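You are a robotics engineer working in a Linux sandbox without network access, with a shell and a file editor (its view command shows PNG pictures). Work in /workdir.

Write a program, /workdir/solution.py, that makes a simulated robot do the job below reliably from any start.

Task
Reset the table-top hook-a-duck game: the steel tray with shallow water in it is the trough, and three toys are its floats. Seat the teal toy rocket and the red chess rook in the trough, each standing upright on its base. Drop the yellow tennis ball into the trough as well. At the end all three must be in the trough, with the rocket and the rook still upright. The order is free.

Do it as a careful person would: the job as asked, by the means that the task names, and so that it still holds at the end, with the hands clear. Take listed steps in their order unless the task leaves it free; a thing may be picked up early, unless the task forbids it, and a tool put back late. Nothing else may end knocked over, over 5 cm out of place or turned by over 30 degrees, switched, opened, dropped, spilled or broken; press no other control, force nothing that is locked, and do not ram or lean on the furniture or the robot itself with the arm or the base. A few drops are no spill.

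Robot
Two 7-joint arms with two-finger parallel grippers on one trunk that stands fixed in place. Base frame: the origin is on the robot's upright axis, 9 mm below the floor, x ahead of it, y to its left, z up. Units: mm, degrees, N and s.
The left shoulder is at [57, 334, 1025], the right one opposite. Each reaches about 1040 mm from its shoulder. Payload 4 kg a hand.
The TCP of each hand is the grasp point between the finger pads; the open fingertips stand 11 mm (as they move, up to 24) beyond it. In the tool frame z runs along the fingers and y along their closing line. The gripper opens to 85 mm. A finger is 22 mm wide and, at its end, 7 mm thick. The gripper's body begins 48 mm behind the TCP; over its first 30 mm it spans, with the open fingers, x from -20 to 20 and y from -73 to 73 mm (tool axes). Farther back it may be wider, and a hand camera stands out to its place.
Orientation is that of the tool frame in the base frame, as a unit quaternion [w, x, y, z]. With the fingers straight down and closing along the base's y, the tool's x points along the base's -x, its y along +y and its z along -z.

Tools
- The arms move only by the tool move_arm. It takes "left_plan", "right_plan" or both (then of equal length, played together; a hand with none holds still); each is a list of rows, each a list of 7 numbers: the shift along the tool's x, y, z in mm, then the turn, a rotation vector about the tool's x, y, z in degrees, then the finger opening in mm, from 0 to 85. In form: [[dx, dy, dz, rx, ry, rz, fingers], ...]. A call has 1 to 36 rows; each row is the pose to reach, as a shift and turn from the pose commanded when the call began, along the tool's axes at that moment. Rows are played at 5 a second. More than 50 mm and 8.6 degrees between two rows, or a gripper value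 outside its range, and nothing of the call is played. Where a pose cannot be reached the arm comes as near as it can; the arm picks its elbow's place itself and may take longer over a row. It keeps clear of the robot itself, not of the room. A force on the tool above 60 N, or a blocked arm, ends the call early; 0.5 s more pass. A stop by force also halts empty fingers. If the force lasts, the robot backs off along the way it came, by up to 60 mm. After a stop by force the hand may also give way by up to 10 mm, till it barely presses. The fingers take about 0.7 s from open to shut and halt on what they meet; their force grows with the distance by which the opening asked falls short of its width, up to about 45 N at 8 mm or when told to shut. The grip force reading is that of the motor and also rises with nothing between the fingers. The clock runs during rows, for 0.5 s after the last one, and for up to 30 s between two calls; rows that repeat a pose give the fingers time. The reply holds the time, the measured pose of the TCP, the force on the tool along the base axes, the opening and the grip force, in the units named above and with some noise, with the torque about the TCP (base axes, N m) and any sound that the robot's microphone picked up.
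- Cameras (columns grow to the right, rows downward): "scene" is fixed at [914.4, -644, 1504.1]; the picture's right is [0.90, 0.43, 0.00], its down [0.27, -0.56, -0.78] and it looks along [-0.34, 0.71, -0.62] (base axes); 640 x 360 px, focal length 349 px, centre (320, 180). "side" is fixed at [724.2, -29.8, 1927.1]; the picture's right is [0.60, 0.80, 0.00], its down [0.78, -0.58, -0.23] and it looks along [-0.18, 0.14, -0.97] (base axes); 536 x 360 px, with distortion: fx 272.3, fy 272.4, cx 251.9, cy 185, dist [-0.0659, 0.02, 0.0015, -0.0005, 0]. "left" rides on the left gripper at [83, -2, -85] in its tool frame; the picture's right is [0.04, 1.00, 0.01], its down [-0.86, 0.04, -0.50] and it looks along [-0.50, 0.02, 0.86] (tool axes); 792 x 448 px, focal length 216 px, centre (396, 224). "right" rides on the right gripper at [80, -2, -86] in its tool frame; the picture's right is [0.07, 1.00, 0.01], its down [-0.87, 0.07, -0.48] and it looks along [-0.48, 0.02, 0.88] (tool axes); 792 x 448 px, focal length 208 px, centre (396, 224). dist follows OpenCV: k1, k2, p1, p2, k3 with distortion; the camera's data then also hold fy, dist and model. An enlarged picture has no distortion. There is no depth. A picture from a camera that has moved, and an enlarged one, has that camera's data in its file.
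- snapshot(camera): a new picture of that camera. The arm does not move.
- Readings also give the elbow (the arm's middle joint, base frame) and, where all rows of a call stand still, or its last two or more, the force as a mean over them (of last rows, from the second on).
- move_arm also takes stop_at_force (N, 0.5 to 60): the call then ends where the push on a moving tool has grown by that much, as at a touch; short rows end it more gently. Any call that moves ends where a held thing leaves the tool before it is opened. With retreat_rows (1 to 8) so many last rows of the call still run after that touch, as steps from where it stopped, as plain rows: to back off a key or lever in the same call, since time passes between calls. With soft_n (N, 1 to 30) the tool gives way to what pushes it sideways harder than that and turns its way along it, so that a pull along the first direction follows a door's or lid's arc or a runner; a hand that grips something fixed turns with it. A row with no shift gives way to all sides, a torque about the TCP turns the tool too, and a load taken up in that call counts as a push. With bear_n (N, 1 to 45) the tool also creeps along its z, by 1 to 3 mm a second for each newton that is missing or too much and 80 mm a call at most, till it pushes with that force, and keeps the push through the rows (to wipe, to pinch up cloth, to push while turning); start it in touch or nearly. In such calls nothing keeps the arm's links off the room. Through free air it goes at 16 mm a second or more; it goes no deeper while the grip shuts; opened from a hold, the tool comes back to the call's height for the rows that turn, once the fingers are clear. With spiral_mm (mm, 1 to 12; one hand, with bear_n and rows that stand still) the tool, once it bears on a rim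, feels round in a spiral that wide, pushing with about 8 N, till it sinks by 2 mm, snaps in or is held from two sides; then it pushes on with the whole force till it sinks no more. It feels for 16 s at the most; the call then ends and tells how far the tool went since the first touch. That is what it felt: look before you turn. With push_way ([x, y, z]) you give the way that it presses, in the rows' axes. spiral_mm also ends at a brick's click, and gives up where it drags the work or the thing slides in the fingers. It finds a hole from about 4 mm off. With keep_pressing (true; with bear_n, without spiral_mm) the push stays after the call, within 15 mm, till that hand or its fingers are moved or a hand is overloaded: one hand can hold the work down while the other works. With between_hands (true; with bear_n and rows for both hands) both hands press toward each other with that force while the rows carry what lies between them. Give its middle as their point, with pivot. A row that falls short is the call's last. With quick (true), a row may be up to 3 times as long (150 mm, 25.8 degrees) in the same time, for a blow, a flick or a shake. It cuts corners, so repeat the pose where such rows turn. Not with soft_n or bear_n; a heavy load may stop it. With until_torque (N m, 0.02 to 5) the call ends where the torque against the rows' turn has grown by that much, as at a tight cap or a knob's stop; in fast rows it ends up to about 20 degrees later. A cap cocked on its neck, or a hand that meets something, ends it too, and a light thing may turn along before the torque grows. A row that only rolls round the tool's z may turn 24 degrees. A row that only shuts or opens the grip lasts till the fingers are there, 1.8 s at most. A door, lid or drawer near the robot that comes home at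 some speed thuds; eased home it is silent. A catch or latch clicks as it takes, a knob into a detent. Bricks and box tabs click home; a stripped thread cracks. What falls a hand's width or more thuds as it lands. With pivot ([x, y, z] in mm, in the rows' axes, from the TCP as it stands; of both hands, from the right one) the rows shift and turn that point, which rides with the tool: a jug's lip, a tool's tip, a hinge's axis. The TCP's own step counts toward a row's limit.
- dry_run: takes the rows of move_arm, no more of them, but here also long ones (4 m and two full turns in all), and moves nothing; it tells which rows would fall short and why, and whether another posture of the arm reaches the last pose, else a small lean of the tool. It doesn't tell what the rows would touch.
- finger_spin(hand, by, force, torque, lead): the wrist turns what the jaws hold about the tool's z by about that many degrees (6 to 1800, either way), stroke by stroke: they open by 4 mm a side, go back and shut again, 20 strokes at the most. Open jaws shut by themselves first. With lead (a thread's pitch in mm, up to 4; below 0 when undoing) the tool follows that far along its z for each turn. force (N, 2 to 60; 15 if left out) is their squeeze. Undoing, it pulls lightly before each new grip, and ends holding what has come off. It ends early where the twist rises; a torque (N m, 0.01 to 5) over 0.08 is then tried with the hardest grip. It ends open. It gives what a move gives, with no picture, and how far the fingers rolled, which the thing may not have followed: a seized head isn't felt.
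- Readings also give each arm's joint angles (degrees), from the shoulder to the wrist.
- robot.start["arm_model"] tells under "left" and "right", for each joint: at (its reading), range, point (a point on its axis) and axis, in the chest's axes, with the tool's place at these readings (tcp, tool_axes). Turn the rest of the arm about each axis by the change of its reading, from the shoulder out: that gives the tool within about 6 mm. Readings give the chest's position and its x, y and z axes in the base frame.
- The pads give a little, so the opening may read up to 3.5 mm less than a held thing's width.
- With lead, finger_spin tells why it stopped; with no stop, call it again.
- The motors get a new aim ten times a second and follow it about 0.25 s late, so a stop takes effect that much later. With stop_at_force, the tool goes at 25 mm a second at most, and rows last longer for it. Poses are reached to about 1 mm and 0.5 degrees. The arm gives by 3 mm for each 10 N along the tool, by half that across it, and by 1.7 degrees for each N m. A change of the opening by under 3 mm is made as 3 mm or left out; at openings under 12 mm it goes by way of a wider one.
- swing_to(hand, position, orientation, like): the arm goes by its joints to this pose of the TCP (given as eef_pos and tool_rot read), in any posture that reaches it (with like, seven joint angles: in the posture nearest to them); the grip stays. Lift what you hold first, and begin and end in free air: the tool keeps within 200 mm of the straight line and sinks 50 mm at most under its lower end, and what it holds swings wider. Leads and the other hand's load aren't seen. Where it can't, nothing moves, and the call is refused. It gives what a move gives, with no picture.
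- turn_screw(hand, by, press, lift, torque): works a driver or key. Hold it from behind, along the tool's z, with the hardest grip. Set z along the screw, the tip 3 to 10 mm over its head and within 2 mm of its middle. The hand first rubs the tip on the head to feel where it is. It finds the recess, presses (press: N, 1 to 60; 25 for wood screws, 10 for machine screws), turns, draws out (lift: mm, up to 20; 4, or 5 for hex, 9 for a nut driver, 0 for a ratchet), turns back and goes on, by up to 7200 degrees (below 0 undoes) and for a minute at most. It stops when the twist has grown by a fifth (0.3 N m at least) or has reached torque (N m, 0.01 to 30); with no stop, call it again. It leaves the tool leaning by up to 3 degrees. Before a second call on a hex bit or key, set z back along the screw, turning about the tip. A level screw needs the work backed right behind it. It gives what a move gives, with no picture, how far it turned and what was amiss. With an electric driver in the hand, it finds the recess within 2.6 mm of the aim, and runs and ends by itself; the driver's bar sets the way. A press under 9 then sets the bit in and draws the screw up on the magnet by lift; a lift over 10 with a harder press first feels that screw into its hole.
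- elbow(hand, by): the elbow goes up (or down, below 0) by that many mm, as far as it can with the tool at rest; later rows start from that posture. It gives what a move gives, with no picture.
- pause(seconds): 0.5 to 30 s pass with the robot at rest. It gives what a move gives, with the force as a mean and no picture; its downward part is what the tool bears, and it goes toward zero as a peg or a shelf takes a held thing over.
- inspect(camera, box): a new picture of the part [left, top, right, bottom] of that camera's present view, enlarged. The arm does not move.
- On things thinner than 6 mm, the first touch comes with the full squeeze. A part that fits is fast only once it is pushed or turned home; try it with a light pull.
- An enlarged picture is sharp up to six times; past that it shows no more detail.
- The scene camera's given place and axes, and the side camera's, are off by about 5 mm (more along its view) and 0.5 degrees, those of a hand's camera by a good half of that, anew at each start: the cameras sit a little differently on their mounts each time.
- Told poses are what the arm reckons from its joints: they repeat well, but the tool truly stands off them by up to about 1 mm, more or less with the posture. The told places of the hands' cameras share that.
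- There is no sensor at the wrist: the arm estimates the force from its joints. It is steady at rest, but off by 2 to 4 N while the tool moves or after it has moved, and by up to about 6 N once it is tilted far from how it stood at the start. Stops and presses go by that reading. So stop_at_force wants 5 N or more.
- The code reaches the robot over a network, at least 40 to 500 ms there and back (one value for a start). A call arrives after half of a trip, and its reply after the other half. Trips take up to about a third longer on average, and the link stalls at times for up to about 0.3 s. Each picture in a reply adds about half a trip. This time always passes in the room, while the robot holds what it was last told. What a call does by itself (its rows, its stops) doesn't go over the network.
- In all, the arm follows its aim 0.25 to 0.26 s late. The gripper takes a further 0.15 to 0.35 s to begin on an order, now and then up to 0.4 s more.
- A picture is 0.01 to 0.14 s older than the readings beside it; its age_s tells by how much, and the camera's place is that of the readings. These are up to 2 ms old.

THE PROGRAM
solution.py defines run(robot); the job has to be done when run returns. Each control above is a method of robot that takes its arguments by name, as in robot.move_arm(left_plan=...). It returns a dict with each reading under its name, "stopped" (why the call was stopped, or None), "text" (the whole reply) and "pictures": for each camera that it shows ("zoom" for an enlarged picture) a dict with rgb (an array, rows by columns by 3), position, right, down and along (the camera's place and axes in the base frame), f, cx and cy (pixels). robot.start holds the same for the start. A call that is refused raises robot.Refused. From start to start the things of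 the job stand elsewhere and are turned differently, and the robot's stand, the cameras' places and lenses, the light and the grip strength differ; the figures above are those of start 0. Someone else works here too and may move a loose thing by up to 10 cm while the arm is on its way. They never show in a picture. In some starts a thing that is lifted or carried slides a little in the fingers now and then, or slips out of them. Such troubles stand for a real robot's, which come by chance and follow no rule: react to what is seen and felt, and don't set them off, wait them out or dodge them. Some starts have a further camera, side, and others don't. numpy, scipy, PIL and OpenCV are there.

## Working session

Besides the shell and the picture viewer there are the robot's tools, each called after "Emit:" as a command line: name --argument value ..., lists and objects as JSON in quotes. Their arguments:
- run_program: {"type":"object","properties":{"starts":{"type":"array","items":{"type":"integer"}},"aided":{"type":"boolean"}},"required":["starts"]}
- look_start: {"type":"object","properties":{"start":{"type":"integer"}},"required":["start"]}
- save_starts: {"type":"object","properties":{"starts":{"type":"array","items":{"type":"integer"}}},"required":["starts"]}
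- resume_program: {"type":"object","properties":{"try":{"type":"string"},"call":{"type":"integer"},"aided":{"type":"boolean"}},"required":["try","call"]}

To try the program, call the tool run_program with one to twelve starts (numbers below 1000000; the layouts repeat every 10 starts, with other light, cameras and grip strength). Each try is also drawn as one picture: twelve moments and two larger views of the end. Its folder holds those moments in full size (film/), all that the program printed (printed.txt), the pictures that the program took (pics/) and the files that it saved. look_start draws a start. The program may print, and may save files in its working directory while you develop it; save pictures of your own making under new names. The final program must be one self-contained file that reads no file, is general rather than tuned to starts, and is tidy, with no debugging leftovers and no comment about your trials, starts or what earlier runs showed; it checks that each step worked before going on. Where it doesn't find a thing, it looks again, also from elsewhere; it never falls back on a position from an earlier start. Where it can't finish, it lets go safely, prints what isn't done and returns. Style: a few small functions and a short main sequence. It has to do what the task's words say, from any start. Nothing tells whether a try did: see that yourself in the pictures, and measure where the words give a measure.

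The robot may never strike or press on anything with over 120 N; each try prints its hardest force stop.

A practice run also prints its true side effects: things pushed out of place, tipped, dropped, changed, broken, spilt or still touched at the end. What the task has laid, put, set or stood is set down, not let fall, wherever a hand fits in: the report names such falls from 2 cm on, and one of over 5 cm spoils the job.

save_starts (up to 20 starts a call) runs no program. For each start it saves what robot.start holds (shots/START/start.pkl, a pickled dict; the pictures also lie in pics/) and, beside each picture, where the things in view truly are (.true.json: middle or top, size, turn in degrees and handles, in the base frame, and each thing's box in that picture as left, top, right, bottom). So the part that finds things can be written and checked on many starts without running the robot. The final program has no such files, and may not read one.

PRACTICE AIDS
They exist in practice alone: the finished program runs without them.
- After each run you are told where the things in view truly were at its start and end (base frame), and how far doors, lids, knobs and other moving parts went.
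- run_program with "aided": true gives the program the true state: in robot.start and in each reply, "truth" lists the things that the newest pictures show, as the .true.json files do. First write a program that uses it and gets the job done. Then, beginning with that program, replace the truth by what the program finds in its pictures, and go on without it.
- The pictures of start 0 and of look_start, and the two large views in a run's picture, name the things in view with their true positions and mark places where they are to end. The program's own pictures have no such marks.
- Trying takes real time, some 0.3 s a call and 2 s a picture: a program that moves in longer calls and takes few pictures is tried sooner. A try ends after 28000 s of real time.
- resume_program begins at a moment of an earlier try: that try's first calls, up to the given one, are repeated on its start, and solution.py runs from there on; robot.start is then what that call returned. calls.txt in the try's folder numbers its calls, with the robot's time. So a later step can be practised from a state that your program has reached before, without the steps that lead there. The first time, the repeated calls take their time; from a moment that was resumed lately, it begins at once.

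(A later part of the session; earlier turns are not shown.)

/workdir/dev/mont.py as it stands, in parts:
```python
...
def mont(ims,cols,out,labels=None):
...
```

View /workdir/tmp/a.png

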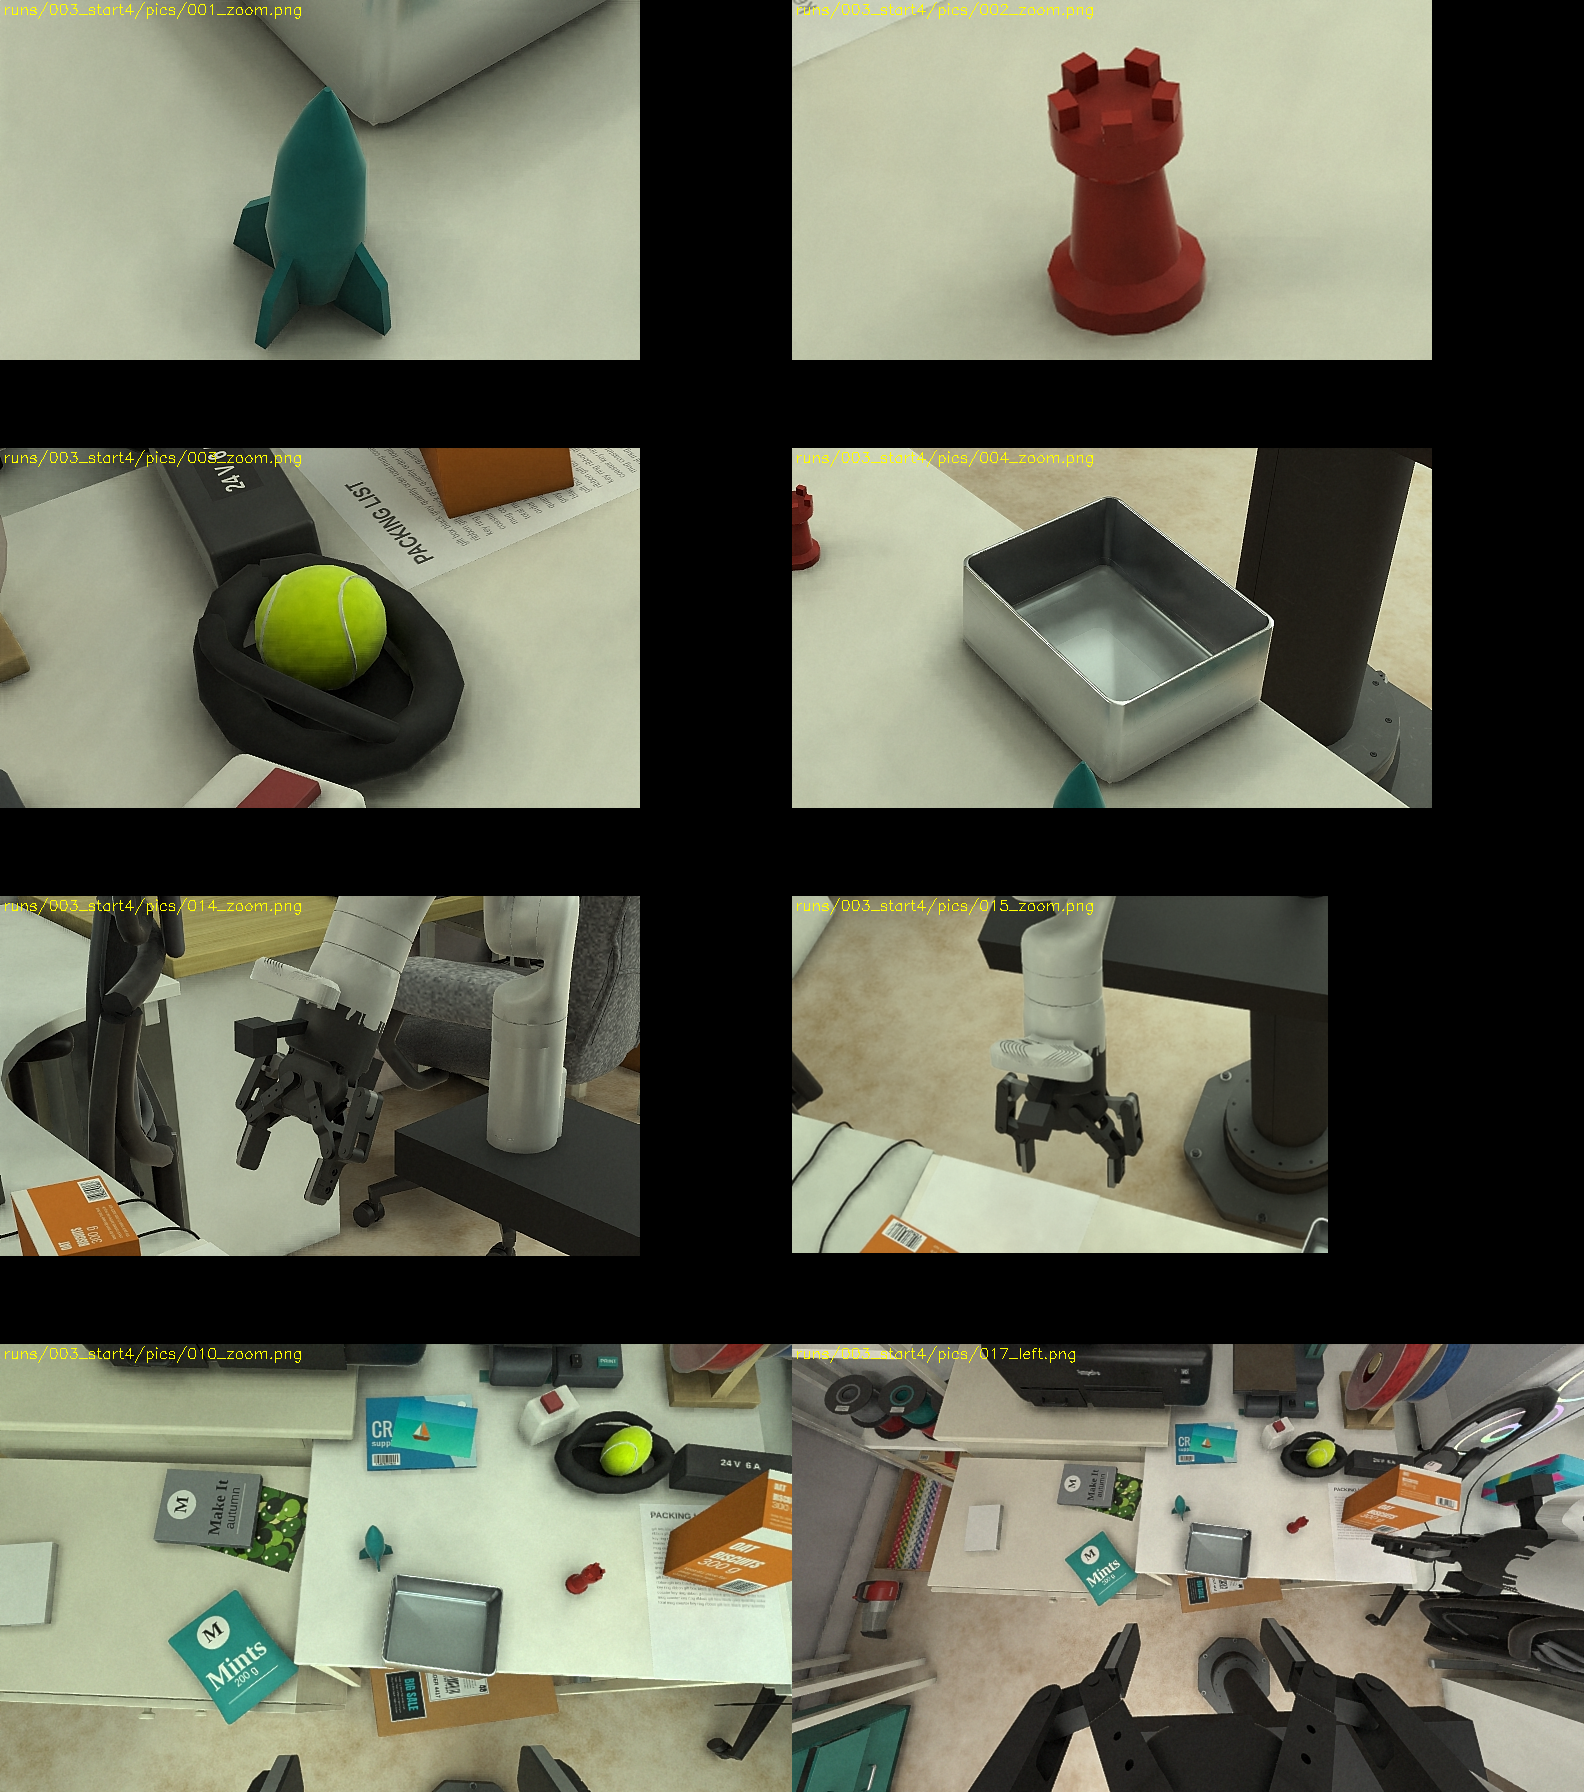

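```bash
cd /workdir; cat > dev/collect.py <<'E'
import numpy as np, pickle, time
from scipy.spatial.transform import Rotation as Rot
def proj(p,X):
    d=np.array(X)-p['position']; z=d@p['along']
    return np.array([p['cx']+p['f']*(d@p['right'])/z,p['cy']+p['f']*(d@p['down'])/z]),z
def zoom(robot,cam,p,X,r):
    (u,v),z=proj(p,X); h=r*p['f']/z; H,W=p['rgb'].shape[:2]
    try: return robot.inspect(camera=cam,box=[max(0,int(u-h)),max(0,int(v-h)),min(W,int(u+h)),min(H,int(v+h))])['pictures']['zoom']
    except robot.Refused as e: print('refused',e)
def frame(yaw,tilt):
    return (Rot.from_euler('z',yaw,degrees=True)*Rot.from_euler('y',-tilt,degrees=True)*Rot.from_euler('x',180,degrees=True))
def quat(R):
    x,y,z,w=R.as_quat(); return [w,x,y,z]
S={}
def pose(h):
    w,x,y,z=S[h+'_tool_rot']; return np.array(S[h+'_eef_pos']),Rot.from_quat([x,y,z,w])
def go(robot,w=85,**goals):
    n=1;D={}
    for h,(p,R) in goals.items():
        p0,R0=pose(h); d=np.r_[R0.inv().apply(np.array(p)-p0),(R0.inv()*R).as_rotvec(degrees=True)]; D[h]=d
        n=max(n,int(np.ceil(max(np.linalg.norm(d[:3])/45,np.linalg.norm(d[3:])/8))))
    o=robot.move_arm(**{h+'_plan':[list(d*k/n)+[w] for k in range(1,n+1)] for h,d in D.items()})
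    S.update(o)
    for h,(p,R) in goals.items(): print(h,o['time'],np.round(pose(h)[0]-p,1),round(np.degrees((pose(h)[1].inv()*R).magnitude()),1),o[h+'_joint angles'],o[h+'_elbow'],o['stopped'])
SURVEY=[(430,400,-25,28),(570,430,15,18),(680,340,0,18),(660,200,-30,18),(560,110,-45,10),(420,130,10,35),(520,270,45,12)]
def run(robot):
    t0=time.time()
    s=robot.start; S.update(s)
    T={t['name']:t for t in s['truth']}
    sc=s['pictures']['scene']; out=dict(start={k:v for k,v in s.items()},views=[],zooms={})
    for n,r in(('toy rocket',70),('chess rook',45)):
        if n in T: out['zooms'][n]=zoom(robot,'scene',sc,T[n]['centre'],r)
    go(robot,**{h:([*pose(h)[0][:2],1180],pose(h)[1]) for h in('left','right')})
    j={h:S[h+'_joint angles'][6] for h in('left','right')}
    go(robot,left=([430,400,1200],frame(-90,0)),right=([430,-70,1200],frame(-90,0)))
    for x,y,yaw,tilt in SURVEY:
        go(robot,left=([x,y,1200],frame(yaw,tilt)),right=([x,y-480,1200],frame(yaw+10,tilt)))
        for h in('left','right'):
            p=s['pictures'][h]; w,a,b,c=s[h+'_tool_rot']
            (u,v),_=proj(p,np.array(s[h+'_eef_pos'])+Rot.from_quat([a,b,c,w]).apply([11,0,11]))
            v-=8; hw=v*792/448/2
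            o=robot.inspect(camera=h,box=[396-hw,0,396+hw,v])
            q=o['pictures']['zoom']; q.update(hand=h,tcp=S[h+'_eef_pos'],rot=S[h+'_tool_rot']); out['views'].append(q)
            for t in o['truth']: T[t['name']]=t
    out['truth']=T
    pickle.dump(out,open('survey.pkl','wb'))
    print('real',time.time()-t0)
E
cp dev/collect.py solution.py; df -h /workdir | tail -1
```

```text
/dev/vda        252G  1.5G   80G   2% /
```

Emit:
run_program --starts '[6]' --aided true

```text
start 6: the program ran to its end; ended at 17 s after 25 calls; force stops 0; side effects: none; picture: runs/004_start6/film.png
truly, at the start (base frame, mm): toy rocket middle [754.0, 390.0, 766.0], turned 21.0 degrees; wash tank top [756.0, 225.0, 722.0], turned 16.0 degrees; chess rook middle [742.0, -107.0, 747.0], turned 155.0 degrees; tennis ball middle [886.0, -107.0, 758.0], turned 97.0 degrees; steel wash tank middle [756.0, 225.0, 754.0], turned 106.0 degrees; craft vinyl roll middle [625.0, -59.0, 872.0], turned 166.0 degrees; lid middle [725.0, 26.0, 861.0], turned 28.0 degrees; sweet bag middle [481.0, 557.0, 684.0], turned -91.0 degrees; smoothie bottle middle [725.0, 26.0, 792.0], turned 28.0 degrees; packing list middle [675.0, -269.0, 720.0], its own corners [[516.0, -168.0, 720.0], [526.0, -386.0, 720.0], [834.0, -371.0, 720.0], [824.0, -153.0, 719.0]], 100% lying open
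truly, at the end (base frame, mm): toy rocket middle [754.0, 390.0, 766.0], turned 21.0 degrees; wash tank top [756.0, 225.0, 722.0], turned 16.0 degrees; chess rook middle [742.0, -107.0, 747.0], turned 155.0 degrees; tennis ball middle [886.0, -107.0, 758.0], turned 97.0 degrees; steel wash tank middle [756.0, 225.0, 754.0], turned 106.0 degrees; craft vinyl roll middle [625.0, -59.0, 872.0], turned 166.0 degrees
left 2.2 [-0.4 -0.4  0.3] 0.2 [25.7, 23.7, 56.4, 59.8, -20.5, 105.3, -157.3] [221.0, 261.9, 1408.0] None
right 2.2 [-0.3 -0.1 -0.6] 0.0 [4.5, 21.6, -40.7, 60.0, 14.3, 102.8, 140.2] [211.0, -325.0, 1417.0] None
left 4.6 [ 38.2 -13.7 -11.6] 47.0 [37.6, 37.5, 104.6, 65.6, -41.9, 117.5, -175.2] [275.2, 181.0, 1355.2] None
right 4.6 [  5.8 -22.6  -8.2] 37.7 [0.0, 32.8, -74.0, 54.3, 34.0, 111.6, 175.2] [282.8, -339.9, 1382.0] None
left 5.6 [ 37.4 -12.  -13.2] 113.5 [38.2, 37.4, 105.2, 66.7, -41.9, 116.7, -175.5] [273.0, 179.2, 1355.0] None
right 5.6 [  4.5 -11.6  -8.8] 107.1 [0.6, 38.4, -88.2, 54.6, 45.8, 117.2, 175.3] [316.0, -338.9, 1359.1] None
left 7.3 [-102.6  -42.   -13.2] 150.9 [37.9, 38.1, 106.2, 66.7, -42.7, 117.4, -175.3] [277.1, 178.1, 1352.0] None
right 7.3 [-135.7  -41.8   -8.5] 145.3 [0.5, 38.3, -88.2, 54.6, 45.7, 117.2, 175.2] [316.0, -338.9, 1359.1] None
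left 8.9 [-212.9   47.6  -14.2] 135.8 [38.0, 38.2, 106.3, 66.9, -42.8, 117.3, -175.6] [277.1, 178.1, 1352.0] None
right 8.9 [-244.9   48.1   -9.5] 130.5 [0.5, 38.4, -88.1, 54.6, 45.8, 117.1, 175.3] [316.9, -339.0, 1358.1] None
left 10.8 [-192.5  187.4  -14.5] 106.0 [38.3, 38.2, 106.6, 67.3, -42.9, 117.0, -175.9] [276.0, 177.0, 1352.2] None
right 10.8 [-224.7  187.2   -9.4] 100.5 [0.2, 38.4, -88.3, 54.8, 45.8, 117.0, 175.8] [315.9, -341.1, 1357.8] None
left 12.5 [-92.8 276.4 -16. ] 90.3 [38.3, 38.8, 107.6, 67.6, -43.6, 117.4, -175.3] [279.0, 174.1, 1348.9] None
right 12.5 [-124.3  275.1  -11.2] 84.4 [-0.4, 39.2, -90.3, 55.4, 46.8, 117.4, 175.5] [320.9, -343.9, 1355.2] None
left 14.2 [ 46.7 255.7 -16.2] 145.8 [39.0, 38.7, 108.2, 68.3, -43.7, 116.9, -175.5] [276.8, 172.0, 1349.0] None
right 14.2 [ 14.7 253.5 -11.6] 139.5 [-1.0, 39.5, -92.1, 56.4, 47.9, 117.5, 175.5] [323.1, -345.9, 1353.0] None
left 15.7 [-53.3 115.7 -17.7] 178.7 [39.0, 38.9, 108.4, 68.6, -43.8, 116.9, -175.9] [278.0, 170.9, 1347.8] None
right 15.7 [-85.4 113.8 -12.5] 172.5 [-1.1, 39.6, -92.2, 56.6, 48.0, 117.3, 175.9] [323.0, -346.9, 1353.1] None
real 27.96091890335083
```

```bash
cd /workdir; python3 - <<'E'
s=open('dev/collect.py').read()
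s=s.replace("go(robot,left=([430,400,1200],frame(-90,0)),right=([430,-70,1200],frame(-90,0)))","""go(robot,left=([430,400,1200],Rot.from_euler('y',-15,degrees=True)*frame(90,0)),right=([430,-80,1200],Rot.from_euler('y',-15,degrees=True)*frame(90,0)))
    for h in('left','right'):
        o=robot.elbow(hand=h,by=200); S.update(o); print('elbow',o['time'],o[h+'_joint angles'],o[h+'_elbow'],o['stopped'],[k for k in o if k not in s])""")
open('dev/collect.py','w').write(s)
E
cp dev/collect.py solution.py
```

```text
(no output)
```

Emit:
run_program --starts '[6]' --aided true

```text
start 6: the program ran to its end; ended at 28 s after 27 calls; force stops 0; side effects: none; picture: runs/005_start6/film.png
truly, at the start (base frame, mm): toy rocket middle [754.0, 390.0, 766.0], turned 21.0 degrees; wash tank top [756.0, 225.0, 722.0], turned 16.0 degrees; chess rook middle [742.0, -107.0, 747.0], turned 155.0 degrees; tennis ball middle [886.0, -107.0, 758.0], turned 97.0 degrees; steel wash tank middle [756.0, 225.0, 754.0], turned 106.0 degrees; craft vinyl roll middle [625.0, -59.0, 872.0], turned 166.0 degrees; lid middle [725.0, 26.0, 861.0], turned 28.0 degrees; sweet bag middle [481.0, 557.0, 684.0], turned -91.0 degrees; smoothie bottle middle [725.0, 26.0, 792.0], turned 28.0 degrees; packing list middle [675.0, -269.0, 720.0], its own corners [[516.0, -168.0, 720.0], [526.0, -386.0, 720.0], [834.0, -371.0, 720.0], [824.0, -153.0, 719.0]], 100% lying open
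truly, at the end (base frame, mm): toy rocket middle [754.0, 390.0, 766.0], turned 21.0 degrees; wash tank top [756.0, 225.0, 722.0], turned 16.0 degrees; chess rook middle [742.0, -107.0, 747.0], turned 155.0 degrees; tennis ball middle [886.0, -107.0, 758.0], turned 97.0 degrees; steel wash tank middle [756.0, 225.0, 754.0], turned 106.0 degrees; craft vinyl roll middle [625.0, -59.0, 872.0], turned 166.0 degrees
left 2.1 [-0.4 -0.7 -0.2] 0.2 [25.8, 23.7, 56.4, 60.0, -20.4, 105.1, -157.3] [220.0, 261.9, 1408.0] None
right 2.1 [ 0.3 -0.3 -0.3] 0.1 [4.5, 21.7, -40.7, 59.8, 14.3, 102.9, 140.2] [212.0, -325.0, 1417.0] None
left 5.3 [ 0.3  0.4 -0.2] 0.2 [32.7, -3.4, 43.5, 82.7, -0.5, 85.3, -78.9] [46.2, 347.0, 1445.2] None
right 5.3 [-0.6 -0.2  0.6] 0.4 [20.5, 11.7, -27.3, 68.3, 16.4, 90.6, 44.7] [139.8, -306.9, 1437.0] None
elbow 6.3 [32.6, -3.5, 43.5, 82.7, -0.5, 85.3, -79.0] [46.2, 347.0, 1445.2] None ['left hand out of reach, approached as far as the arm can']
elbow 7.3 [20.5, 11.7, -27.3, 68.3, 16.4, 90.6, 44.9] [139.8, -306.9, 1437.0] None ['right hand out of reach, approached as far as the arm can']
left 11.0 [ 0.4 -0.1 -0.2] 0.2 [64.9, -25.8, 57.8, 91.8, 12.6, 75.1, 20.3] [-8.1, 494.8, 1406.1] None
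right 11.0 [ 0.3  0.9 -0.8] 0.4 [35.4, 8.6, -19.2, 76.0, 28.7, 85.6, -69.0] [113.2, -299.0, 1441.0] None
left 13.9 [-0.3  1.   0. ] 0.5 [129.7, -24.8, 113.1, 63.0, 30.7, 89.1, -22.2] [180.0, 452.8, 1408.9] None
right 13.9 [ 0.3 -0.3  0.6] 0.5 [19.1, 27.8, -22.8, 46.1, 14.5, 89.9, -10.2] [245.1, -272.1, 1397.9] None
left 16.4 [-0.1 -1.1  0. ] 0.1 [158.9, -40.3, 116.9, 35.6, 44.7, 99.2, -13.1] [315.2, 413.1, 1349.0] None
right 16.4 [-0.2 -0.3 -0.4] 0.5 [15.6, 43.3, -16.2, 16.3, 16.2, 103.5, -9.8] [339.1, -257.9, 1331.9] None
left 19.0 [-0.4  0.1  0.9] 0.4 [168.0, -41.3, 111.7, 35.8, 42.7, 99.8, 4.0] [330.0, 373.1, 1344.9] None
right 19.0 [0.3 0.4 0.1] 0.3 [5.2, 32.4, -10.5, 36.9, 15.4, 95.3, -29.7] [283.9, -315.1, 1380.9] None
left 21.2 [-0.1  0.5 -0.4] 0.5 [175.0, -37.9, 107.8, 43.3, 40.6, 106.1, 2.9] [314.0, 338.8, 1359.8] None
right 21.2 [-0.8  0.1  0.6] 0.3 [-5.5, 21.6, -7.8, 52.2, 9.1, 98.1, -34.9] [213.0, -350.0, 1415.9] None
left 24.3 [0.  0.1 0.1] 0.4 [141.0, 18.6, 118.1, 92.5, 3.3, 67.2, -36.6] [-39.1, 231.0, 1422.1] None
right 24.3 [ 0.2 -0.6  0.3] 0.6 [-6.6, -15.2, 11.0, 101.0, -19.5, 66.2, 41.9] [-49.0, -323.1, 1430.8] None
left 27.2 [ 0.8 -2.1  0.2] 0.6 [53.1, 26.2, 73.3, 60.0, -19.5, 100.2, -33.9] [183.2, 182.9, 1399.9] None
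right 27.2 [0.2 0.  0.1] 0.6 [7.7, 17.6, -1.6, 58.2, -8.5, 96.3, 44.5] [186.9, -318.1, 1425.9] None
real 37.77959060668945
```

```bash
cd /workdir; python3 - <<'E'
s=open('dev/collect.py').read()
s=s[:s.index("SURVEY=")]+'''
SURVEY=[(670,400,15,18),(680,230,-10,22),(600,40,-25,22),(440,10,-40,8),(500,130,10,32),(560,280,50,15),(540,430,-20,15)]
def run(robot):
    t0=time.time()
    s=robot.start; S.update(s)
    T={t['name']:t for t in s['truth']}
    sc=s['pictures']['scene']; out=dict(start={k:v for k,v in s.items()},views=[],zooms={})
    for n,r in(('toy rocket',70),('chess rook',45)):
        if n in T: out['zooms'][n]=zoom(robot,'scene',sc,T[n]['centre'],r)
    for h,m in(('left',1),('right',-1)):
        p,R=pose(h)
        go(robot,**{h:([min(p[0],480),p[1],1170],R)})
        x,y,yaw,tilt=SURVEY[-1]
        o=robot.swing_to(hand=h,position=[x,m*y,1220],orientation=quat(frame(m*yaw,tilt)),like=[-15,15,0,60,0,90,0]); S.update(o); print('swing',o['time'],o[h+'_joint angles'])
    for c in ('scene','side'):
        if c in s['pictures']:
            q=zoom(robot,c,s['pictures'][c],[750,50,750],400); q.update(hand=c); out['views'].append(q)
    for h,m in(('left',1),('right',-1)):
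        for x,y,yaw,tilt in SURVEY:
            go(robot,**{h:([x,m*y,1200],frame(m*yaw,tilt))})
            p=s['pictures'][h]; w,a,b,c=s[h+'_tool_rot']
            (u,v),_=proj(p,np.array(s[h+'_eef_pos'])+Rot.from_quat([a,b,c,w]).apply([11,0,11]))
            v-=8; hw=v*792/448/2
            o=robot.inspect(camera=h,box=[396-hw,0,396+hw,v])
            q=o['pictures']['zoom']; q.update(hand=h,tcp=S[h+'_eef_pos'],rot=S[h+'_tool_rot']); out['views'].append(q)
            for t in o['truth']: T[t['name']]=t
    out['truth']=T
    pickle.dump(out,open('survey.pkl','wb'))
    print('real',time.time()-t0)
'''
s=s.replace("    for h,(p,R) in goals.items(): print(","    for h,(p,R) in goals.items(): log(").replace("S={}","S={}\ndef log(*a): print(*a,file=open('log.txt','a'))").replace("print('swing'","log('swing'")
open('dev/collect.py','w').write(s)
E
cp dev/collect.py solution.py
```

```text
(no output)
```

Emit:
run_program --starts '[20,21,22,23,24,25,26,27,28,29]' --aided true

```text
start 20: the program ran to its end; ended at 59 s after 36 calls; force stops 0; side effects: none; picture: runs/006_start20/film.png
truly, at the start (base frame, mm): toy rocket middle [857.0, 151.0, 789.0], turned 121.0 degrees; wash tank top [707.0, 9.0, 745.0], turned -97.0 degrees; chess rook middle [656.0, -111.0, 770.0], turned -53.0 degrees; tennis ball middle [897.0, -168.0, 779.0], turned 71.0 degrees; steel wash tank middle [707.0, 9.0, 777.0], turned -7.0 degrees; biscuit box middle [671.0, -316.0, 818.0], turned 71.0 degrees; packing list middle [682.0, -297.0, 742.0], its own corners [[546.0, -185.0, 742.0], [532.0, -389.0, 743.0], [819.0, -409.0, 743.0], [833.0, -205.0, 742.0]], 100% lying open
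truly, at the end (base frame, mm): toy rocket middle [857.0, 151.0, 789.0], turned 121.0 degrees; wash tank top [707.0, 9.0, 745.0], turned -97.0 degrees; chess rook middle [656.0, -111.0, 770.0], turned -53.0 degrees; tennis ball middle [897.0, -168.0, 779.0], turned 71.0 degrees; steel wash tank middle [707.0, 9.0, 777.0], turned -7.0 degrees; biscuit box middle [671.0, -316.0, 818.0], turned 71.0 degrees
real 78.16499900817871

start 21: the program ran to its end; ended at 55 s after 36 calls; force stops 0; side effects: none; picture: runs/006_start21/film.png
truly, at the start (base frame, mm): toy rocket middle [639.0, 258.0, 709.0], turned -87.0 degrees; wash tank top [683.0, 53.0, 669.0], turned 17.0 degrees; chess rook middle [571.0, -70.0, 692.0], turned -100.0 degrees; tennis ball middle [873.0, -159.0, 702.0], turned -144.0 degrees; steel wash tank middle [683.0, 53.0, 698.0], turned 107.0 degrees; packing list middle [658.0, -272.0, 667.0], its own corners [[526.0, -162.0, 667.0], [510.0, -360.0, 667.0], [790.0, -382.0, 667.0], [806.0, -184.0, 667.0]], 100% lying open; washing-up liquid middle [810.0, 280.0, 768.0], turned 169.0 degrees
truly, at the end (base frame, mm): toy rocket middle [639.0, 258.0, 709.0], turned -87.0 degrees; wash tank top [683.0, 53.0, 669.0], turned 17.0 degrees; chess rook middle [571.0, -70.0, 692.0], turned -100.0 degrees; tennis ball middle [873.0, -159.0, 702.0], turned -144.0 degrees; steel wash tank middle [683.0, 53.0, 698.0], turned 107.0 degrees
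real 74.33194732666016

start 22: the program ran to its end; ended at 48 s after 36 calls; force stops 0; side effects: none; picture: runs/006_start22/film.png
truly, at the start (base frame, mm): toy rocket middle [547.0, 415.0, 777.0], turned -163.0 degrees; wash tank top [733.0, 229.0, 733.0], turned 102.0 degrees; chess rook middle [567.0, 118.0, 758.0], turned 175.0 degrees; tennis ball middle [913.0, 31.0, 766.0], turned 138.0 degrees; steel wash tank middle [733.0, 229.0, 765.0], turned -168.0 degrees; craft vinyl roll middle [752.0, 439.0, 886.0], turned 16.0 degrees; sugar box middle [743.0, -74.0, 806.0], turned 26.0 degrees
truly, at the end (base frame, mm): toy rocket middle [547.0, 415.0, 777.0], turned -163.0 degrees; wash tank top [733.0, 229.0, 733.0], turned 102.0 degrees; chess rook middle [567.0, 118.0, 758.0], turned 175.0 degrees; tennis ball middle [913.0, 31.0, 766.0], turned 138.0 degrees; steel wash tank middle [733.0, 229.0, 765.0], turned -168.0 degrees; craft vinyl roll middle [752.0, 439.0, 886.0], turned 16.0 degrees
real 67.29143834114075

start 23: the program ran to its end; ended at 51 s after 36 calls; force stops 0; side effects: none; picture: runs/006_start23/film.png
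truly, at the start (base frame, mm): toy rocket middle [532.0, 96.0, 783.0], turned 120.0 degrees; wash tank top [615.0, 281.0, 739.0], turned 116.0 degrees; chess rook middle [676.0, -36.0, 764.0], turned -45.0 degrees; tennis ball middle [859.0, -90.0, 770.0], turned -9.0 degrees; steel wash tank middle [615.0, 281.0, 771.0], turned -154.0 degrees; craft vinyl roll middle [585.0, -198.0, 890.0], turned 92.0 degrees; craft vinyl roll middle [701.0, -210.0, 890.0], turned 170.0 degrees; packing list middle [642.0, -239.0, 736.0], its own corners [[504.0, -141.0, 736.0], [503.0, -336.0, 736.0], [779.0, -337.0, 736.0], [780.0, -142.0, 736.0]], 100% lying open
truly, at the end (base frame, mm): toy rocket middle [532.0, 96.0, 783.0], turned 120.0 degrees; wash tank top [615.0, 281.0, 739.0], turned 116.0 degrees; chess rook middle [676.0, -36.0, 764.0], turned -45.0 degrees; tennis ball middle [859.0, -90.0, 770.0], turned -9.0 degrees; steel wash tank middle [615.0, 281.0, 771.0], turned -154.0 degrees; craft vinyl roll middle [585.0, -198.0, 890.0], turned 92.0 degrees; craft vinyl roll middle [701.0, -210.0, 890.0], turned 170.0 degrees; speaker lead middle [914.0, -623.0, 1051.0]
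truly, parts that move: photo printer power key slides from 0 (shut) to 2 (open) mm: -0 at the start, -0 to -0 on the way, -0 at the end
real 71.21794891357422

start 24: the program ran to its end; ended at 50 s after 36 calls; force stops 0; side effects: none; picture: runs/006_start24/film.png
truly, at the start (base frame, mm): toy rocket middle [770.0, 274.0, 791.0], turned -82.0 degrees; wash tank top [626.0, 178.0, 746.0], turned -10.0 degrees; chess rook middle [702.0, -64.0, 771.0], turned -179.0 degrees; tennis ball middle [917.0, -153.0, 782.0], turned -89.0 degrees; steel wash tank middle [626.0, 178.0, 778.0], turned 80.0 degrees
truly, at the end (base frame, mm): toy rocket middle [770.0, 274.0, 791.0], turned -82.0 degrees; wash tank top [626.0, 178.0, 746.0], turned -10.0 degrees; chess rook middle [702.0, -64.0, 771.0], turned -179.0 degrees; tennis ball middle [917.0, -153.0, 782.0], turned -89.0 degrees; steel wash tank middle [626.0, 178.0, 778.0], turned 80.0 degrees; biscuit box middle [730.0, -289.0, 819.0], turned -108.0 degrees
real 69.86463451385498

start 25: the program ran to its end; ended at 54 s after 36 calls; force stops 0; side effects: none; picture: runs/006_start25/film.png
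truly, at the start (base frame, mm): toy rocket middle [631.0, 375.0, 787.0], turned 34.0 degrees; wash tank top [679.0, 133.0, 742.0], turned -151.0 degrees; chess rook middle [546.0, -80.0, 767.0], turned -135.0 degrees; tennis ball middle [901.0, -72.0, 777.0], turned 86.0 degrees; steel wash tank middle [679.0, 133.0, 774.0], turned -61.0 degrees; spray primer can middle [617.0, -180.0, 826.0], turned -153.0 degrees; lid middle [758.0, -179.0, 871.0], turned 155.0 degrees; packing list middle [677.0, -234.0, 739.0], its own corners [[521.0, -132.0, 739.0], [529.0, -347.0, 739.0], [833.0, -337.0, 739.0], [826.0, -122.0, 739.0]], 100% lying open; jar of beetroot middle [758.0, -179.0, 807.0], turned 155.0 degrees
truly, at the end (base frame, mm): toy rocket middle [631.0, 375.0, 787.0], turned 34.0 degrees; wash tank top [679.0, 133.0, 742.0], turned -151.0 degrees; chess rook middle [546.0, -80.0, 767.0], turned -135.0 degrees; tennis ball middle [901.0, -72.0, 777.0], turned 86.0 degrees; steel wash tank middle [679.0, 133.0, 774.0], turned -61.0 degrees; headset cord middle [723.0, -507.0, 798.0]
real 77.35357475280762

start 26: the program ran to its end; ended at 47 s after 36 calls; force stops 0; side effects: none; picture: runs/006_start26/film.png
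truly, at the start (base frame, mm): toy rocket middle [754.0, 390.0, 766.0], turned 21.0 degrees; wash tank top [756.0, 225.0, 722.0], turned 16.0 degrees; chess rook middle [742.0, -107.0, 747.0], turned 155.0 degrees; tennis ball middle [886.0, -107.0, 758.0], turned 97.0 degrees; steel wash tank middle [756.0, 225.0, 754.0], turned 106.0 degrees; craft vinyl roll middle [625.0, -59.0, 872.0], turned 166.0 degrees; sweet bag middle [481.0, 557.0, 684.0], turned -91.0 degrees; lid middle [725.0, 26.0, 861.0], turned 28.0 degrees
truly, at the end (base frame, mm): toy rocket middle [754.0, 390.0, 766.0], turned 21.0 degrees; wash tank top [756.0, 225.0, 722.0], turned 16.0 degrees; chess rook middle [742.0, -107.0, 747.0], turned 155.0 degrees; tennis ball middle [886.0, -107.0, 758.0], turned 97.0 degrees; steel wash tank middle [756.0, 225.0, 754.0], turned 106.0 degrees
real 67.70996141433716

start 27: the program ran to its end; ended at 41 s after 36 calls; force stops 0; side effects: none; picture: runs/006_start27/film.png
truly, at the start (base frame, mm): toy rocket middle [857.0, 342.0, 852.0], turned 125.0 degrees; wash tank top [798.0, 172.0, 804.0], turned 114.0 degrees; chess rook middle [806.0, -36.0, 831.0], turned -132.0 degrees; tennis ball middle [904.0, -166.0, 840.0], turned 105.0 degrees; steel wash tank middle [798.0, 172.0, 839.0], turned -156.0 degrees; resin bottle middle [614.0, -39.0, 847.0], turned 178.0 degrees
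truly, at the end (base frame, mm): toy rocket middle [857.0, 342.0, 852.0], turned 125.0 degrees; wash tank top [798.0, 172.0, 804.0], turned 114.0 degrees; chess rook middle [806.0, -36.0, 831.0], turned -132.0 degrees; tennis ball middle [904.0, -166.0, 840.0], turned 105.0 degrees; steel wash tank middle [798.0, 172.0, 839.0], turned -156.0 degrees; headset cord middle [664.0, -594.0, 857.0]; spray primer can middle [739.0, -218.0, 895.0], turned 57.0 degrees; packing list middle [663.0, -297.0, 801.0], its own corners [[515.0, -170.0, 801.0], [495.0, -394.0, 801.0], [811.0, -424.0, 801.0], [832.0, -200.0, 800.0]], 100% lying open
real 58.50214385986328

start 28: the program ran to its end; ended at 46 s after 36 calls; force stops 0; side effects: none; picture: runs/006_start28/film.png
truly, at the start (base frame, mm): toy rocket middle [599.0, 319.0, 783.0], turned -88.0 degrees; wash tank top [642.0, 74.0, 739.0], turned 74.0 degrees; chess rook middle [645.0, -44.0, 764.0], turned 30.0 degrees; tennis ball middle [867.0, -100.0, 772.0], turned -70.0 degrees; steel wash tank middle [642.0, 74.0, 771.0], turned 164.0 degrees; craft vinyl roll middle [728.0, -269.0, 891.0], turned -129.0 degrees; packing list middle [666.0, -236.0, 737.0], its own corners [[523.0, -142.0, 737.0], [530.0, -340.0, 737.0], [809.0, -330.0, 740.0], [803.0, -133.0, 736.0]], 100% lying open
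truly, at the end (base frame, mm): toy rocket middle [599.0, 319.0, 783.0], turned -88.0 degrees; wash tank top [642.0, 74.0, 739.0], turned 74.0 degrees; chess rook middle [645.0, -44.0, 764.0], turned 30.0 degrees; tennis ball middle [867.0, -100.0, 772.0], turned -70.0 degrees; steel wash tank middle [642.0, 74.0, 771.0], turned 164.0 degrees; craft vinyl roll middle [728.0, -269.0, 891.0], turned -129.0 degrees; usb dongle middle [965.0, -524.0, 1234.0], turned -88.0 degrees
real 63.97982215881348

start 29: the program ran to its end; ended at 53 s after 36 calls; force stops 0; side effects: none; picture: runs/006_start29/film.png
truly, at the start (base frame, mm): toy rocket middle [616.0, 215.0, 699.0], turned -5.0 degrees; wash tank top [635.0, 70.0, 660.0], turned -86.0 degrees; chess rook middle [665.0, -34.0, 682.0], turned 82.0 degrees; tennis ball middle [912.0, -64.0, 692.0], turned -56.0 degrees; steel wash tank middle [635.0, 70.0, 689.0], turned 4.0 degrees; packing list middle [707.0, -206.0, 658.0], its own corners [[569.0, -110.0, 658.0], [570.0, -304.0, 658.0], [845.0, -303.0, 658.0], [844.0, -109.0, 657.0]], 100% lying open
truly, at the end (base frame, mm): toy rocket middle [616.0, 215.0, 699.0], turned -5.0 degrees; wash tank top [635.0, 70.0, 660.0], turned -86.0 degrees; chess rook middle [665.0, -34.0, 682.0], turned 82.0 degrees; tennis ball middle [912.0, -64.0, 692.0], turned -56.0 degrees; steel wash tank middle [635.0, 70.0, 689.0], turned 4.0 degrees
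real 70.62453198432922
```

```bash
cd /workdir; cat runs/006_start26/log.txt; cat > dev/ds.py <<'E'
import pickle,glob,json,numpy as np
def truth(start):
    T={}
    for f in sorted(glob.glob(f'/workdir/shots/{start%10}/pics/*.true.json')+glob.glob(f'/workdir/shots/{start%10+10}/pics/*.true.json')):
        for t in json.load(open(f))['things']: T.setdefault(t['name'],t)
    return T
def load(start):
    d=pickle.load(open(sorted(glob.glob(f'/workdir/runs/*_start{start}/survey.pkl'))[-1],'rb')); d['truth']=truth(start); return d
E
python3 - <<'E'
import sys; sys.path.insert(0,'dev')
from ds import *; from mont import mont; import cv2
d=load(26)
mont([cv2.resize(v['rgb'][...,::-1],(396,224),interpolation=cv2.INTER_AREA) for v in d['views']],4,'tmp/a.png',[v['hand'] for v in d['views']])
E
```

```text
left 1.6 [-0.5 -0.1  0.2] 0.2 [13.0, 16.4, 32.4, 66.2, -8.8, 99.6, -163.1] [180.0, 308.8, 1427.9] None
swing 11.9 [-33.6, 19.3, -27.4, 54.9, 1.6, 94.7, 28.7]
right 12.9 [ 0.1 -0.1 -0.4] 0.1 [2.4, 19.8, -39.6, 64.0, 12.6, 100.2, 142.1] [198.9, -330.7, 1422.1] None
swing 19.3 [-33.4, 18.9, -26.6, 55.3, 1.2, 94.3, 29.1]
left 21.0 [-0.3  0.1  0.4] 0.2 [-10.4, 33.8, -15.9, 34.9, 14.0, 94.8, -13.2] [288.1, 377.9, 1375.9] None
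left 23.2 [0.1 1.1 0.5] 0.4 [-0.7, 31.9, -24.2, 41.1, 15.4, 86.6, -5.5] [280.1, 338.9, 1383.0] None
left 25.6 [-0.6 -1.1 -0.8] 0.2 [17.8, 29.8, -26.2, 45.1, 17.9, 85.7, -11.3] [258.8, 272.9, 1391.0] None
left 27.1 [0.3 0.4 0.9] 0.2 [23.2, 24.3, -33.1, 51.0, 15.2, 100.0, -9.5] [218.1, 269.0, 1410.0] None
left 29.1 [ 0.3 -0.7 -0.8] 0.3 [20.5, 7.5, -21.9, 79.5, 28.3, 74.1, -54.8] [111.0, 317.2, 1442.1] None
left 31.0 [0.1 0.4 0.1] 0.4 [8.6, 22.9, -9.8, 51.6, 17.9, 99.6, -63.7] [220.9, 310.9, 1412.9] None
left 33.5 [ 0.5 -0.5  0.2] 0.7 [-30.7, 17.4, -20.4, 60.5, -2.0, 90.1, 32.2] [163.0, 398.1, 1426.9] None
right 35.3 [ 0.4  0.6 -0.3] 0.3 [-11.0, 34.1, -17.8, 34.7, 15.1, 95.0, -13.6] [289.0, -380.2, 1373.8] None
right 36.8 [-0.8 -0.6 -0.8] 0.2 [-0.1, 31.8, -23.0, 41.2, 14.8, 86.7, -5.4] [280.1, -336.1, 1383.9] None
right 38.4 [-0.1 -0.2  1.8] 0.3 [17.4, 30.1, -27.5, 44.3, 18.9, 86.5, -11.5] [261.0, -274.0, 1390.1] None
right 39.9 [-0.5 -0.2  0.1] 0.5 [23.1, 23.8, -32.0, 51.7, 13.7, 99.3, -8.7] [216.0, -269.9, 1411.0] None
right 42.0 [-0.1  0.1  0.9] 0.2 [21.5, 7.3, -20.8, 79.4, 28.1, 74.3, -54.4] [110.0, -317.0, 1442.3] None
right 44.0 [ 0.1 -0.1  1.2] 0.4 [7.9, 23.1, -11.1, 51.0, 18.5, 100.2, -64.1] [222.9, -313.0, 1411.9] None
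right 46.6 [-0.5 -0.1 -0.3] 0.5 [-29.9, 17.0, -19.0, 60.9, -2.5, 89.8, 32.3] [162.1, -394.9, 1428.1] None
```

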